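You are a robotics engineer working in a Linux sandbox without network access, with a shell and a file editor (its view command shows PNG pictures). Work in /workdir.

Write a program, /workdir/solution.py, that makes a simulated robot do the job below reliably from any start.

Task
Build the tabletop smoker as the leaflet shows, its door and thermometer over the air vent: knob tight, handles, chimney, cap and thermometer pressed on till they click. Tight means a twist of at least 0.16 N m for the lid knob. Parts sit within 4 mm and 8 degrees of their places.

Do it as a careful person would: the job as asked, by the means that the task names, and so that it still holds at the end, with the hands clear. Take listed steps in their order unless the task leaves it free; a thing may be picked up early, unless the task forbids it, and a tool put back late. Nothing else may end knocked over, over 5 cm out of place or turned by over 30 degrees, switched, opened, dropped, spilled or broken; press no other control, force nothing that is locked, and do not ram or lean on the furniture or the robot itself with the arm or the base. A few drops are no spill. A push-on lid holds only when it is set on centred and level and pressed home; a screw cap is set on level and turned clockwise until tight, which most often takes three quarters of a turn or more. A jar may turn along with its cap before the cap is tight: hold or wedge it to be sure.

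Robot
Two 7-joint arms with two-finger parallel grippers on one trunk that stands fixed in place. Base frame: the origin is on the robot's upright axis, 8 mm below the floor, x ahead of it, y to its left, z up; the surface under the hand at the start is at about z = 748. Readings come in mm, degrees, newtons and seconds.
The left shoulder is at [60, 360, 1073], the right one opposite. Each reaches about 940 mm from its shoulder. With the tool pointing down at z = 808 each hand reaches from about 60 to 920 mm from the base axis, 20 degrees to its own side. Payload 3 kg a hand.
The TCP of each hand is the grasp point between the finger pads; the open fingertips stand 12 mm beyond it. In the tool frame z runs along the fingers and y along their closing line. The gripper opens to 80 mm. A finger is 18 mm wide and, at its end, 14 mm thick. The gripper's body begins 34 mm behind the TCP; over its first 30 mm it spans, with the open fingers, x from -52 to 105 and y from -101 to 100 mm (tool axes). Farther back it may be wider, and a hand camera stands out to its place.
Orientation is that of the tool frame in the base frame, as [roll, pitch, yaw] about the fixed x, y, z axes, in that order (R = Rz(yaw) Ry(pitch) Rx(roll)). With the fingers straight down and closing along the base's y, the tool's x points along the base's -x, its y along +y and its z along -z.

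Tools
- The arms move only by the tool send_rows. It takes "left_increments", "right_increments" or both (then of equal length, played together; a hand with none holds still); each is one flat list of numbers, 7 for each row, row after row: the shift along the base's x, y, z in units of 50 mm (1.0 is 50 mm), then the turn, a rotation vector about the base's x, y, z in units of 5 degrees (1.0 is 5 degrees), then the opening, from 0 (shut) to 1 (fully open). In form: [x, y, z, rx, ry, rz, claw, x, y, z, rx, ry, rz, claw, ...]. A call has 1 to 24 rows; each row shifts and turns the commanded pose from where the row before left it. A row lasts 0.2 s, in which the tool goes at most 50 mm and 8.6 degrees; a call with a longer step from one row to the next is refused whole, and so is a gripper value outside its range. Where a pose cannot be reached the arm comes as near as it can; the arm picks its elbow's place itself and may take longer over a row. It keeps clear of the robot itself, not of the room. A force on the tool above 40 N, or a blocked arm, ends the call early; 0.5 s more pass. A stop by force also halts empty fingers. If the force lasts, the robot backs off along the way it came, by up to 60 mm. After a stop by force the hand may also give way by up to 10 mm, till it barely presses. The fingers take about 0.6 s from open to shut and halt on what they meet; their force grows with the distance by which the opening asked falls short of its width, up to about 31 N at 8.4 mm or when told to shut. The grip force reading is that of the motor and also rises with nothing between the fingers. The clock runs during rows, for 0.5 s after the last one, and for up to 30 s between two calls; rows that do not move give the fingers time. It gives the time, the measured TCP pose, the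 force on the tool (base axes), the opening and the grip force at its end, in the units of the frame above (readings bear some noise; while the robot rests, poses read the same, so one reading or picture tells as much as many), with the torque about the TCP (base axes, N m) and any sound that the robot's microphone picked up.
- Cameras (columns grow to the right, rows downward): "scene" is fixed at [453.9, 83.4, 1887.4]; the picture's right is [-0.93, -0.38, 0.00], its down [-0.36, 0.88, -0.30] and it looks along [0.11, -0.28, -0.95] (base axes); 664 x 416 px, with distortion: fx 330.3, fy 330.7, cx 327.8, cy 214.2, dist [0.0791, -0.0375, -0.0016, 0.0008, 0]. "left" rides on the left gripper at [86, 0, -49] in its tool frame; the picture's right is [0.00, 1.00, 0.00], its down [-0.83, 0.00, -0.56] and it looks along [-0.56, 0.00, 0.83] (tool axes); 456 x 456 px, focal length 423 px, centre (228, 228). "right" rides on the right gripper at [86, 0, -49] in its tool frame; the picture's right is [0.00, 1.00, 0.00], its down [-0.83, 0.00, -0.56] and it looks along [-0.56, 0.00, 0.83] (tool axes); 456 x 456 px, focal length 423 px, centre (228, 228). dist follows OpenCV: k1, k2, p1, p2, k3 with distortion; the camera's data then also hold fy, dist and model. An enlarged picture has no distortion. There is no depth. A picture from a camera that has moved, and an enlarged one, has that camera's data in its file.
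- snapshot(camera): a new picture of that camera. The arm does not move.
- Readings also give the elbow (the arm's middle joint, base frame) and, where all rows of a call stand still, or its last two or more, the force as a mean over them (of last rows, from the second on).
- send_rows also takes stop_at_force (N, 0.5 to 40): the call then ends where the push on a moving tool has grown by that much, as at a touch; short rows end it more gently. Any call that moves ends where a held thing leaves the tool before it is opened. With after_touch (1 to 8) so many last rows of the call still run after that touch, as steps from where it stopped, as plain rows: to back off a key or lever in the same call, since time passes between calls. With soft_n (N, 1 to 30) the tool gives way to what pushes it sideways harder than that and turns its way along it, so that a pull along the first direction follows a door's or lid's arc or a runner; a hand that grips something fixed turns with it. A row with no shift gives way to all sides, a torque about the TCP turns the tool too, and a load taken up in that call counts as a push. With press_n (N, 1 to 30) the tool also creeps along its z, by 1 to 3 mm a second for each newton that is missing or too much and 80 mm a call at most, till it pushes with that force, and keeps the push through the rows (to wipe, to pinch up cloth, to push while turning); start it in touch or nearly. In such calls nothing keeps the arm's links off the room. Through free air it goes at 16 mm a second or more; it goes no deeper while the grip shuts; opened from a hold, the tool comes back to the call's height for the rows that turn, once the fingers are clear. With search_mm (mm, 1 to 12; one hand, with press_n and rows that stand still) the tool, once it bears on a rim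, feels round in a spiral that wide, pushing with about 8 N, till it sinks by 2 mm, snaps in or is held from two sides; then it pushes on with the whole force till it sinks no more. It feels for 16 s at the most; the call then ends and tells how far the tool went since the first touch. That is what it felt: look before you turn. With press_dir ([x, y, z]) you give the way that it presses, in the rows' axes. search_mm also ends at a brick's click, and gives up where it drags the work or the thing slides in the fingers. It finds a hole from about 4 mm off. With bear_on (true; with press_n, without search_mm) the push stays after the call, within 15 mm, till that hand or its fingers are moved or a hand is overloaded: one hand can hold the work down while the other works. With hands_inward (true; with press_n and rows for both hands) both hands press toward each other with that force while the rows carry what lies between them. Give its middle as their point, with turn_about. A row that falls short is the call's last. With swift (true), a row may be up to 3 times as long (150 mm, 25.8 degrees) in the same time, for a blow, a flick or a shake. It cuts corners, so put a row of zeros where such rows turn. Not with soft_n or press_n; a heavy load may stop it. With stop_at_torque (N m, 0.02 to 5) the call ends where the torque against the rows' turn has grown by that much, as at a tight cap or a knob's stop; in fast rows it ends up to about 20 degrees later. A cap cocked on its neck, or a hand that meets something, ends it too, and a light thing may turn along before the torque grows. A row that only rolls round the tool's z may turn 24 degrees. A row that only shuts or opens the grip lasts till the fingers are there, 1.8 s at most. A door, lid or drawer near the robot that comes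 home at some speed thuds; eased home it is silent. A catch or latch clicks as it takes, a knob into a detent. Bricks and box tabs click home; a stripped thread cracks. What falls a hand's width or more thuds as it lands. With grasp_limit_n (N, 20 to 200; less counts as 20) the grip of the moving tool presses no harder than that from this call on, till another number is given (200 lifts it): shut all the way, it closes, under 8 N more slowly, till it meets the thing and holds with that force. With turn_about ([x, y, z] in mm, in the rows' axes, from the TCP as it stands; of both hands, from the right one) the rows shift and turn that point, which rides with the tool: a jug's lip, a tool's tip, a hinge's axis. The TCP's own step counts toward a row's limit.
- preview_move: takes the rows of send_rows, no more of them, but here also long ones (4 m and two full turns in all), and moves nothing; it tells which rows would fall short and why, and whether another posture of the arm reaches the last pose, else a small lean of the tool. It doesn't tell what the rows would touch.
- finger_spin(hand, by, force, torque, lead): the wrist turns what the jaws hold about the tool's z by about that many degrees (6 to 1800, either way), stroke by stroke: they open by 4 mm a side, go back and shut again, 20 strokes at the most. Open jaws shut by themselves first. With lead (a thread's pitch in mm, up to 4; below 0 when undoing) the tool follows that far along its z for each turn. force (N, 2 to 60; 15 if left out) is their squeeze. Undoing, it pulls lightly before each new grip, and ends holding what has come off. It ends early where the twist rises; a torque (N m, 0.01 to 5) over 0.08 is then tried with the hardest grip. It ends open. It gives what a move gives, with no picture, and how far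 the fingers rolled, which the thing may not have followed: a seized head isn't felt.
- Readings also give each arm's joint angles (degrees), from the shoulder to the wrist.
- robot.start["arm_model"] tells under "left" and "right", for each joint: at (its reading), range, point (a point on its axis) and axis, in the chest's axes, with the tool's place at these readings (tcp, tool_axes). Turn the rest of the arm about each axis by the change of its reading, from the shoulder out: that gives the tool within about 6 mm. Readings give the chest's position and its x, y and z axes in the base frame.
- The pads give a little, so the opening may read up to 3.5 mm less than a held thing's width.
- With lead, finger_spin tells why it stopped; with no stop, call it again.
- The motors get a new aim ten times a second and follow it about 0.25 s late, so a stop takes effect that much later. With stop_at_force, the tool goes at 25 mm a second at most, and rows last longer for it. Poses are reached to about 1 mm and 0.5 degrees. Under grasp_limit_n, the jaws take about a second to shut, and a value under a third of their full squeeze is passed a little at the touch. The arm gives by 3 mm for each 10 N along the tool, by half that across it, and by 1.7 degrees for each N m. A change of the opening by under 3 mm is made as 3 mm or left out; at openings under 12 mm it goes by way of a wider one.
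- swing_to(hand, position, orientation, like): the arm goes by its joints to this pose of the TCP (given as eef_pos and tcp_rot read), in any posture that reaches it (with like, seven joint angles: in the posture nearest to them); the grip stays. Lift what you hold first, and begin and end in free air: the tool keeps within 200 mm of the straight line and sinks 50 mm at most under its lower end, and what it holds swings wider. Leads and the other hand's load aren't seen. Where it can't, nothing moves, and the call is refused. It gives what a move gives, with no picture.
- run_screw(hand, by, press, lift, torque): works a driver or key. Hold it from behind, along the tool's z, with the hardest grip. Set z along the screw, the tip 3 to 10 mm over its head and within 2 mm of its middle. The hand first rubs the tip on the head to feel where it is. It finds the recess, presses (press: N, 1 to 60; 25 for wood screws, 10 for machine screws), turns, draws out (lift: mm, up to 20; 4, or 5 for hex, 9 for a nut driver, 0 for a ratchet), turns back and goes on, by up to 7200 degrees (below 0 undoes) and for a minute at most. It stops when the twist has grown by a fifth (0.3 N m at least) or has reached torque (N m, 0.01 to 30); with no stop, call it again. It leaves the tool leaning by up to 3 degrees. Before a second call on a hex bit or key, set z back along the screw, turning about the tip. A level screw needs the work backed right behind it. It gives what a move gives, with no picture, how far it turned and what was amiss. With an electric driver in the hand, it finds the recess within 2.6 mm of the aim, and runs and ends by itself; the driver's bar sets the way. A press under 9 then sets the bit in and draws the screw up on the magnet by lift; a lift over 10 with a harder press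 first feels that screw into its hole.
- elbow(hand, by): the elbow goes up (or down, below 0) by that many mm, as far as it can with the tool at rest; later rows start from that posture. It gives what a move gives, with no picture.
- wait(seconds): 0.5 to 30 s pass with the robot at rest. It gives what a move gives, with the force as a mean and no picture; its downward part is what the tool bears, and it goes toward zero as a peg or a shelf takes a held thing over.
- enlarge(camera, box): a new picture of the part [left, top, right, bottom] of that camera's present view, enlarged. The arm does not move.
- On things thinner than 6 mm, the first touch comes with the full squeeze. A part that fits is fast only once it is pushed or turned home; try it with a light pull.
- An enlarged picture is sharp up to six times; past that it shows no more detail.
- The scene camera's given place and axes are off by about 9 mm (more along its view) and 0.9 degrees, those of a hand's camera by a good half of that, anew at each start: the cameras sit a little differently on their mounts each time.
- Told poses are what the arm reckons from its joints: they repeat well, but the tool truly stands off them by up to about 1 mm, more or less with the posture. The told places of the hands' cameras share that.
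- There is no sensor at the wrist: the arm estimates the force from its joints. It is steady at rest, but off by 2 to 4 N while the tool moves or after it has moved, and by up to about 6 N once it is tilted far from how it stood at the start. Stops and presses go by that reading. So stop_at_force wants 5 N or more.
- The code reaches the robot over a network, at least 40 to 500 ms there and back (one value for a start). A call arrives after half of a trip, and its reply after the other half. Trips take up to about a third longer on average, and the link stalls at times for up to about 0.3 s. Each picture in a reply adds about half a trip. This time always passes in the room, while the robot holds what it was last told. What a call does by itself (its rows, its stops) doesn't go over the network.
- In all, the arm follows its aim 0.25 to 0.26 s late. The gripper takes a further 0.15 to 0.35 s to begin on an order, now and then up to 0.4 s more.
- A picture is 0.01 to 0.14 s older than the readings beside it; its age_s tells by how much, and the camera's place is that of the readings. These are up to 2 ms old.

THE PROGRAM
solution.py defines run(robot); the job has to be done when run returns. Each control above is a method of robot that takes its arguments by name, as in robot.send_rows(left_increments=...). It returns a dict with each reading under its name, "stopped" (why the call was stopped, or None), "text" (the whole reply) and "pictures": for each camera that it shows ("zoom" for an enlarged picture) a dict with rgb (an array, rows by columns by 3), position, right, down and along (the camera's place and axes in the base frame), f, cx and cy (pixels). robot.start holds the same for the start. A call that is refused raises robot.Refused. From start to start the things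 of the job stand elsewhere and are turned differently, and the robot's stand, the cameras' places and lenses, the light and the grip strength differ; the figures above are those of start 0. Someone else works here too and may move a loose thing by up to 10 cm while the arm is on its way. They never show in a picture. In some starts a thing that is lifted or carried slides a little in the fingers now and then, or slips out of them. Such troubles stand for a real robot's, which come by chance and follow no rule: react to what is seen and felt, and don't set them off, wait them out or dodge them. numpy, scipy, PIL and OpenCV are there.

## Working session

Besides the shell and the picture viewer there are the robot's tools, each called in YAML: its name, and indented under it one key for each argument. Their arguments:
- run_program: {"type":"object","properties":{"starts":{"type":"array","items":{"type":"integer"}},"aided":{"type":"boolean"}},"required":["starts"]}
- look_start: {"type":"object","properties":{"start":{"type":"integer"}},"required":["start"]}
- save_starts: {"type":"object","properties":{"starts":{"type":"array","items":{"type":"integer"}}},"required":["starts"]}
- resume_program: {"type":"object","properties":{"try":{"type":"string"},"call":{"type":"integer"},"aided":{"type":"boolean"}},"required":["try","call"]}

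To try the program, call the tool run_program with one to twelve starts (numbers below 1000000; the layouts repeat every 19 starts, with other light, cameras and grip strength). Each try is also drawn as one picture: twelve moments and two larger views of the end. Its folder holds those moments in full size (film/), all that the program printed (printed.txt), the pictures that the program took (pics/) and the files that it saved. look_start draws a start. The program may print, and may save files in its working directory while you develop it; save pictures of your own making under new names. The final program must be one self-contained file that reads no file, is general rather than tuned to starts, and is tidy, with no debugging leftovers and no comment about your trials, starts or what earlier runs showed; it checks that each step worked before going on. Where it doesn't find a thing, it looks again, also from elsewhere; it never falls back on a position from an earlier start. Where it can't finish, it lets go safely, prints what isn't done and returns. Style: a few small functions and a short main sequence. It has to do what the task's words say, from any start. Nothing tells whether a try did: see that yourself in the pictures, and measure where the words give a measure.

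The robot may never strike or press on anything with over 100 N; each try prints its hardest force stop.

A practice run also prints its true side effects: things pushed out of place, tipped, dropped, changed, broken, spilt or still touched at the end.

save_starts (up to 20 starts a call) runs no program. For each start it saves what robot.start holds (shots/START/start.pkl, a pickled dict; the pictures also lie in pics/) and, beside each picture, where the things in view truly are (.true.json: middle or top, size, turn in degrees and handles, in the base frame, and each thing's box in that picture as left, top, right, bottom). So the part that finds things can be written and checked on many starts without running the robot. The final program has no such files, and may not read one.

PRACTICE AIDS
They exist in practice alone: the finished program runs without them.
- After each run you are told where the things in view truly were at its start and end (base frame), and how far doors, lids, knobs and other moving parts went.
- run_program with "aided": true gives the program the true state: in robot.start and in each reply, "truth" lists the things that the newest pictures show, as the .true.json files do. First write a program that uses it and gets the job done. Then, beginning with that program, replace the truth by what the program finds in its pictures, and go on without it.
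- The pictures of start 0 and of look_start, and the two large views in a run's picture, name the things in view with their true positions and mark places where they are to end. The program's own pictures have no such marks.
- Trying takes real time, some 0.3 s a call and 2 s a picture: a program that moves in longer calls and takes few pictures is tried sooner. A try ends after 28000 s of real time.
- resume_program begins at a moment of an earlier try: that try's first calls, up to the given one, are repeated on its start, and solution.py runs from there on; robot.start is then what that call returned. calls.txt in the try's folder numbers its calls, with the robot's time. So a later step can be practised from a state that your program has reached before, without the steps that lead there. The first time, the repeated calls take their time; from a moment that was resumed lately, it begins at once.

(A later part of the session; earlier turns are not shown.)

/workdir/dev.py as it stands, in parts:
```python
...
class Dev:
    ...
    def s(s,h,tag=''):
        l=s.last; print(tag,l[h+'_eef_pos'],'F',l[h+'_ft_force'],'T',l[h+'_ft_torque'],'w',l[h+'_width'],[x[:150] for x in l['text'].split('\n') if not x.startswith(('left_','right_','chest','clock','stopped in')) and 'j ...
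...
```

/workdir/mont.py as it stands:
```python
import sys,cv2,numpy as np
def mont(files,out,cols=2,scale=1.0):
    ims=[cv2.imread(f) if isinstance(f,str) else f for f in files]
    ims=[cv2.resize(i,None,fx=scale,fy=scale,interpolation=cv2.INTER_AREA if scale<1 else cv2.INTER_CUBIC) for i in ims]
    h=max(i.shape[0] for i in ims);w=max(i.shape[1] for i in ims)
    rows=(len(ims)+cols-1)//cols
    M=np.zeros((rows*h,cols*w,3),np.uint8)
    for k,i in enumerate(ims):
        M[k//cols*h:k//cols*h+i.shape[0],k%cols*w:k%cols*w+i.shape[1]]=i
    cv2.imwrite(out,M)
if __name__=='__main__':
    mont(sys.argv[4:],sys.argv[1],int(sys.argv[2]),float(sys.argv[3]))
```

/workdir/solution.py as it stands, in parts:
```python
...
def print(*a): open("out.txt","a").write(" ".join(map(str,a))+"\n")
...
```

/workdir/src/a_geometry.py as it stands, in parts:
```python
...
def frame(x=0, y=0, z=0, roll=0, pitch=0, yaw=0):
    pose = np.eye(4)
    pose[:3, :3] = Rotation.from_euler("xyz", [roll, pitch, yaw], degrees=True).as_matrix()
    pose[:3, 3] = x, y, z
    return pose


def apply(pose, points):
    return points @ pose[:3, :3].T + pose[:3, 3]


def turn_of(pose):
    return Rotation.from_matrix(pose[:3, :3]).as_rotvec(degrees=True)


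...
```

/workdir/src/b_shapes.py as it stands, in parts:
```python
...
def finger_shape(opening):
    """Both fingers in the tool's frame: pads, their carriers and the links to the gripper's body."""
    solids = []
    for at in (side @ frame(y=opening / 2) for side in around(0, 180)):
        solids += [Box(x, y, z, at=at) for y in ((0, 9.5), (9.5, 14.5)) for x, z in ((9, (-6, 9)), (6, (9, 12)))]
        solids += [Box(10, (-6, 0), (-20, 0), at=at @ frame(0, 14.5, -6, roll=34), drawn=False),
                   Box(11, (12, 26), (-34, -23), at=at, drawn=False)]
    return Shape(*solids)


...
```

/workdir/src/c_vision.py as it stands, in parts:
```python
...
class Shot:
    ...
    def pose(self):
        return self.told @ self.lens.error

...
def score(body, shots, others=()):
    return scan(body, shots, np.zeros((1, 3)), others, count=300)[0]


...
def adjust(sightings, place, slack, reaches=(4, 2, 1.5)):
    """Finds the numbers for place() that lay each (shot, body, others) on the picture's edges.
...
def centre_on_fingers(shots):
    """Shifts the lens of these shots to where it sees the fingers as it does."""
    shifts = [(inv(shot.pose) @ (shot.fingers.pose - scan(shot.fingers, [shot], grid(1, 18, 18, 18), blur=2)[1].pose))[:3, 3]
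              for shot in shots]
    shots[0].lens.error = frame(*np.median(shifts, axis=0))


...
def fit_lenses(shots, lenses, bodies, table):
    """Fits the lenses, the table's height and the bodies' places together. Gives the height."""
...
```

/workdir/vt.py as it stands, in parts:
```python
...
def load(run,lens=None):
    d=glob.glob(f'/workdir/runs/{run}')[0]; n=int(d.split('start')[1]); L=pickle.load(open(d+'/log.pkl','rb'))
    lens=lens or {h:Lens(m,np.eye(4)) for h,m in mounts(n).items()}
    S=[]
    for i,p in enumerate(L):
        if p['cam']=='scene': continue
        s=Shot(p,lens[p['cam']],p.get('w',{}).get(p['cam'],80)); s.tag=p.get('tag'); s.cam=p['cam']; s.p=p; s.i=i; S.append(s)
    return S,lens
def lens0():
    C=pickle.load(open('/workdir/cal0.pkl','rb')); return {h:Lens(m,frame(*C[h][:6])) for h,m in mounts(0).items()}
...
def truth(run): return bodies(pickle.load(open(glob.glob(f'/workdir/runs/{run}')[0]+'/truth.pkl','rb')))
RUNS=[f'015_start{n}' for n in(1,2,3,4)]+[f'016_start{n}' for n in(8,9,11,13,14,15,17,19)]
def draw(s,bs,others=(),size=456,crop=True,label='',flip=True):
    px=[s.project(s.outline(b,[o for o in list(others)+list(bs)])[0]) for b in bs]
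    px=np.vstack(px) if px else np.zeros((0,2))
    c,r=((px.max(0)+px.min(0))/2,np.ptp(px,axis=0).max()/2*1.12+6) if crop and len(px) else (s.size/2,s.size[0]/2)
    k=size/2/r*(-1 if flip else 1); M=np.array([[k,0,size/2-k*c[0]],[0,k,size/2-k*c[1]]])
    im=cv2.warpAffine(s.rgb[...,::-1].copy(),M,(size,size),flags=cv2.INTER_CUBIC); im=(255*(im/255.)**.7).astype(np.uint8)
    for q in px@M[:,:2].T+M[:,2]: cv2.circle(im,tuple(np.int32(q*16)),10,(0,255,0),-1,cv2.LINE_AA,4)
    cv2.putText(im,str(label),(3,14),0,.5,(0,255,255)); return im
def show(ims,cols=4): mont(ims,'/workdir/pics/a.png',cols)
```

```bash
cat /tmp/bash_jobs.1000/bdfc68e92446/std*
```

```text
['start1 dz 2.8 1.5 91+9s ', 'start2 dz 2.7 2.3 92+9s ', 'start3 dz 2.9 3.2 103+10s ', 'start4 dz 2.6 1.9 105+10s ', 'start8 dz -0.1 -0.8 99+8s ', 'start9 dz -1.0 0.9 103+10s ', 'start11 dz 1.5 0.9 106+10s ', 'start13 dz 4.6 3.6 102+7s ', 'start14 dz 0.4 -0.2 98+9s ', 'start15 dz 0.6 1.3 103+10s ', 'start17 dz 0.9 -0.3 115+10s ', 'start19 dz -1.8 -1.2 114+10s ']
barrel 12 med [ 0.65  0.13 -0.04  0.24] maxdev [1.46 3.87 0.74 0.16]
bowl 12 med [-0.12  0.25 -0.1   0.44] maxdev [2.25 3.19 0.47 0.05]
lid 12 med [-0.74  0.47 -0.06  0.42] maxdev [1.6  1.08 0.59 0.06]
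pan 12 med [-0.07 -0.19 26.65  0.49] maxdev [  1.39   2.29 112.9    0.08]
grate 12 med [ 0.12 -0.36  0.16  0.23] maxdev [261.09 882.26  17.13   0.18]
stand 12 med [-0.13  0.2  -0.1   0.46] maxdev [1.58 1.34 0.53 0.05]
thermometer 12 med [ 0.76  0.22 -0.28  0.  ] maxdev [1.2  1.19 0.76 0.  ]
chimney 12 med [-0.04  0.26 -0.28  0.  ] maxdev [1.18 1.4  0.76 0.  ]
cap 12 med [ 0.08  0.11 -0.11  0.  ] maxdev [1.37 1.2  9.19 0.  ]
door 12 med [-0.93  0.13  0.04  0.  ] maxdev [2.5  1.36 0.62 0.  ]
rest 12 med [-0.56  0.3   0.01  0.42] maxdev [1.71 1.65 0.54 0.05]
handle 12 med [ 0.33 -0.26  0.02  0.  ] maxdev [1.07 1.97 0.74 0.  ]
handle2 12 med [ 0.32  0.26 -0.2   0.  ] maxdev [1.34 1.32 0.79 0.  ]
basket 12 med [-0.26  0.14 -2.93  0.44] maxdev [ 1.44  3.11 55.59  0.02]
chunk 12 med [-0.12 -0.05 -1.57  0.62] maxdev [  1.15   2.57 161.35   0.06]
knob 11 med [ -0.64  -0.83 -53.     0.38] maxdev [1014.18 1072.42  197.      0.15]
```

```bash
cd /workdir && cat > t2.py <<'EOF'
from vt import *
from multiprocessing import Pool
cv2.setNumThreads(1)
C=pickle.load(open('cal.pkl','rb'))
def one(r):
    A,l=load(r); S=A[:14]; W=truth(r); Z=W['bowl'].pose[2,3]; L=list(l.values())
    bad=[(k,C[r]['W'][k][:2,3].round()) for k in('grate','knob') if k in W and norm(C[r]['W'][k][:2,3]-W[k].pose[:2,3])>8]
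    for h in l: centre_on_fingers([s for s in S if s.cam==h])
    f0={h:l[h].error.copy() for h in l}
    ims=[draw(s,[s.fingers],size=456,crop=False,label=r[4:])[:130] for s in (S[4],S[11])]
    for h in l: l[h].error=C[r]['err'][h]
    B=[b for k,b in W.items() if 'leaf' not in k]; z=Z
    for b in B: b.pose[2,3]+=C[r]['Z']-Z
    z=C[r]['Z']
    for i in range(2): z=fit_lenses(A,L,B,z)
    tip=lambda e,h: apply(inv(e)@inv(l[h].mount),np.array([8,0,10.]))
    return f"{r[4:]} dz {z-Z:.1f} fing {[(tip(f0[h],h)-tip(l[h].error,h)).round(1).tolist() for h in l]} surv {[np.r_[(inv(C[r]['err'][h])@l[h].error)[:3,3],turn_of(inv(C[r]['err'][h])@l[h].error)].round(1).tolist() for h in l]} {bad}",ims,dict(err={h:l[h].error for h in l},W={k:b.pose for k,b in W.items()},Z=z)
with Pool(2) as p: R=p.map(one,RUNS,1)
for x in R: print(x[0])
show([i for x in R for i in x[1]],4); pickle.dump({r:x[2] for r,x in zip(RUNS,R)},open('ref.pkl','wb'))
EOF
export OMP_NUM_THREADS=1 OPENBLAS_NUM_THREADS=1; python3 t2.py
```

```text
start1 dz 0.8 fing [[-0.5, 0.9, 0.1], [0.2, -0.1, 1.2]] surv [[-0.0, -0.0, 0.1, 0.0, -0.0, -0.0], [-0.0, -0.0, -0.0, -0.0, 0.0, -0.0]] []
start2 dz 1.4 fing [[0.4, 1.1, 0.4], [0.7, 0.0, -0.5]] surv [[0.4, 0.2, 0.4, 0.0, -0.1, 0.0], [-0.1, 0.0, -0.0, 0.0, 0.0, -0.0]] []
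start3 dz 2.1 fing [[0.3, -0.1, -0.7], [0.2, 2.0, -0.4]] surv [[0.0, -0.1, -0.0, -0.0, 0.0, 0.0], [0.1, -0.2, -0.1, -0.0, -0.0, -0.0]] []
start4 dz 1.1 fing [[-0.1, 0.6, 0.9], [-0.3, 0.2, 0.1]] surv [[0.3, 0.1, 0.3, 0.0, -0.0, -0.0], [-0.0, -0.1, -0.2, -0.0, -0.0, 0.0]] []
start8 dz -0.1 fing [[0.1, 0.4, 1.7], [-0.8, -0.1, 1.3]] surv [[0.0, -0.2, 0.1, -0.1, -0.0, 0.0], [-0.0, -0.3, -0.1, -0.1, -0.0, 0.0]] [('grate', array([ 922., -148.]))]
start9 dz -0.3 fing [[0.2, -0.0, 1.0], [0.4, 0.3, 1.4]] surv [[-0.1, 0.1, -0.2, 0.0, -0.0, -0.1], [0.0, -0.0, -0.0, -0.0, -0.0, -0.0]] []
start11 dz -0.3 fing [[0.5, 1.2, -0.2], [-0.2, 0.2, 0.5]] surv [[0.0, 0.1, 0.0, 0.0, -0.0, -0.1], [0.2, 0.1, 0.3, -0.0, -0.0, 0.0]] []
start13 dz 2.5 fing [[0.7, 0.5, 0.6], [-0.5, 4.3, 11.6]] surv [[0.0, 0.3, -0.0, 0.1, -0.0, -0.1], [-0.6, 0.5, 1.1, 0.1, 0.1, 0.0]] [('grate', array([ 361., -701.])), ('knob', array([730., 329.]))]
start14 dz -0.2 fing [[0.1, 0.1, 1.4], [0.1, -0.0, 0.9]] surv [[0.1, 0.1, 0.0, 0.0, -0.0, 0.0], [0.0, -0.0, 0.1, -0.0, -0.0, 0.0]] [('knob', array([809., 314.]))]
start15 dz 1.0 fing [[0.0, 0.7, 0.1], [0.2, 0.3, 0.8]] surv [[0.0, -0.6, 1.0, -0.0, 0.0, -0.1], [0.1, 0.1, -0.1, 0.0, -0.0, 0.0]] []
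start17 dz -1.0 fing [[-3.5, 0.6, 2.2], [-0.7, 1.9, 7.2]] surv [[-0.1, 0.1, 0.5, -0.0, 0.2, -0.1], [0.3, 0.7, -1.7, 0.0, -0.0, 0.0]] []
start19 dz -0.4 fing [[0.1, -0.1, 0.8], [-0.2, 0.4, 1.4]] surv [[0.0, -0.1, -0.0, -0.1, -0.0, -0.0], [1.0, 0.3, -2.2, -0.0, -0.1, 0.0]] [('knob', array([784., 303.]))]
```

View /workdir/pics/a.png

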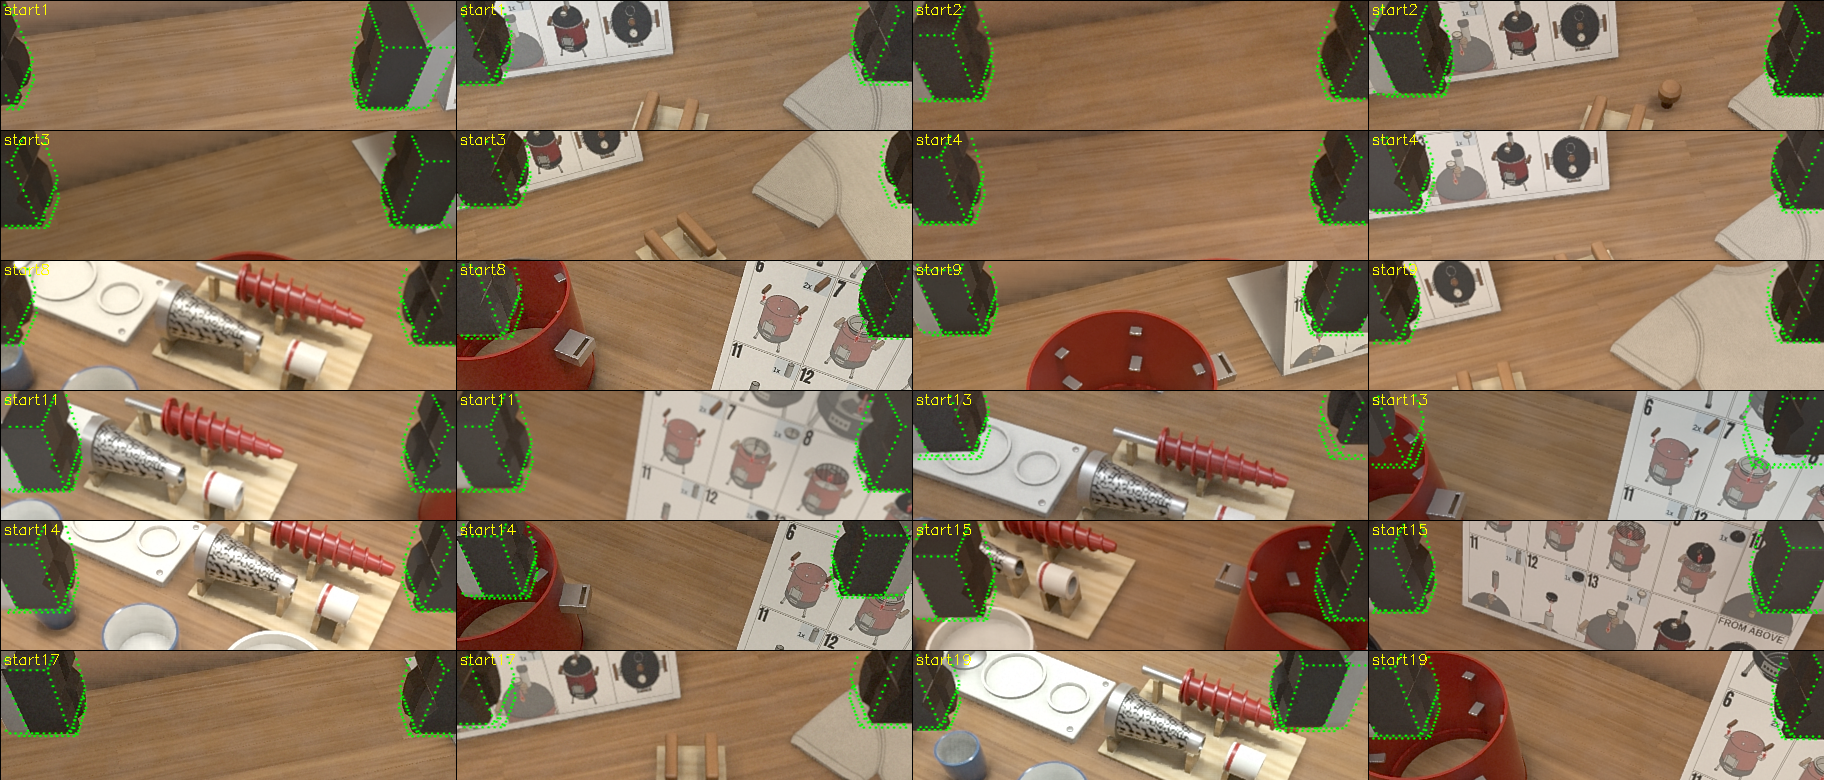

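```bash
cd /workdir && python3 - <<'EOF'
p='/workdir/src/b_shapes.py'; s=open(p).read()
s=s.replace('''        solids += [Box(x, y, z, at=at) for y in ((0, 9.5), (9.5, 14.5)) for x, z in ((9, (-6, 9)), (6, (9, 12)))]
        solids += [Box(10, (-6, 0), (-20, 0), at=at @ frame(0, 14.5, -6, roll=34), drawn=False),
''','''        solids += [Box((8.8, 9), y, (-6, 9.6), at=at) for y in ((0.5, 9.4), (9.4, 14.3))]
        solids += [Box(8.9, (0, 14.3), (-6, 9.5), at=at, drawn=False), Box(5.5, (0, 14.3), (9, 12), at=at, drawn=False),
                   Box(8.9, (-6, 0), (-20, 0), at=at @ frame(0, 14.3, -6, roll=34), drawn=False),
''')
open(p,'w').write(s)
EOF
cat > t2.py <<'EOF'
from vt import *
ims=[]
l=lens0(); S=load('006*',l)[0]
for V in [[s for s in S if s.cam=='right' and s.tag in(t,)] for t in('door','knob','thermo','handle')]:
    lens=V[0].lens; e=lens.error.copy()
    def place(a): lens.error=e@frame(*a)
    a=adjust([(s,s.fingers,()) for s in V],place,[3,3,3],reaches=(5,3,2)); print(V[0].cam,len(V),lens.mount[:3,:3]@a,score(V[0].fingers,V[:1]))
    im=draw(V[0],[V[0].fingers],size=700); ims.append(im[200:500]); lens.error=e
show(ims,2)
EOF
python3 t2.py
```

```text
right 1 [ 1.54  0.31 -0.53] 0.24752785287252285
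right 1 [0.55 0.58 0.23] 0.17726015420484292
right 1 [ 1.05  0.34 -0.17] 0.20385409876243354
right 1 [-0.87  0.95  1.3 ] 0.22375849281869284
```

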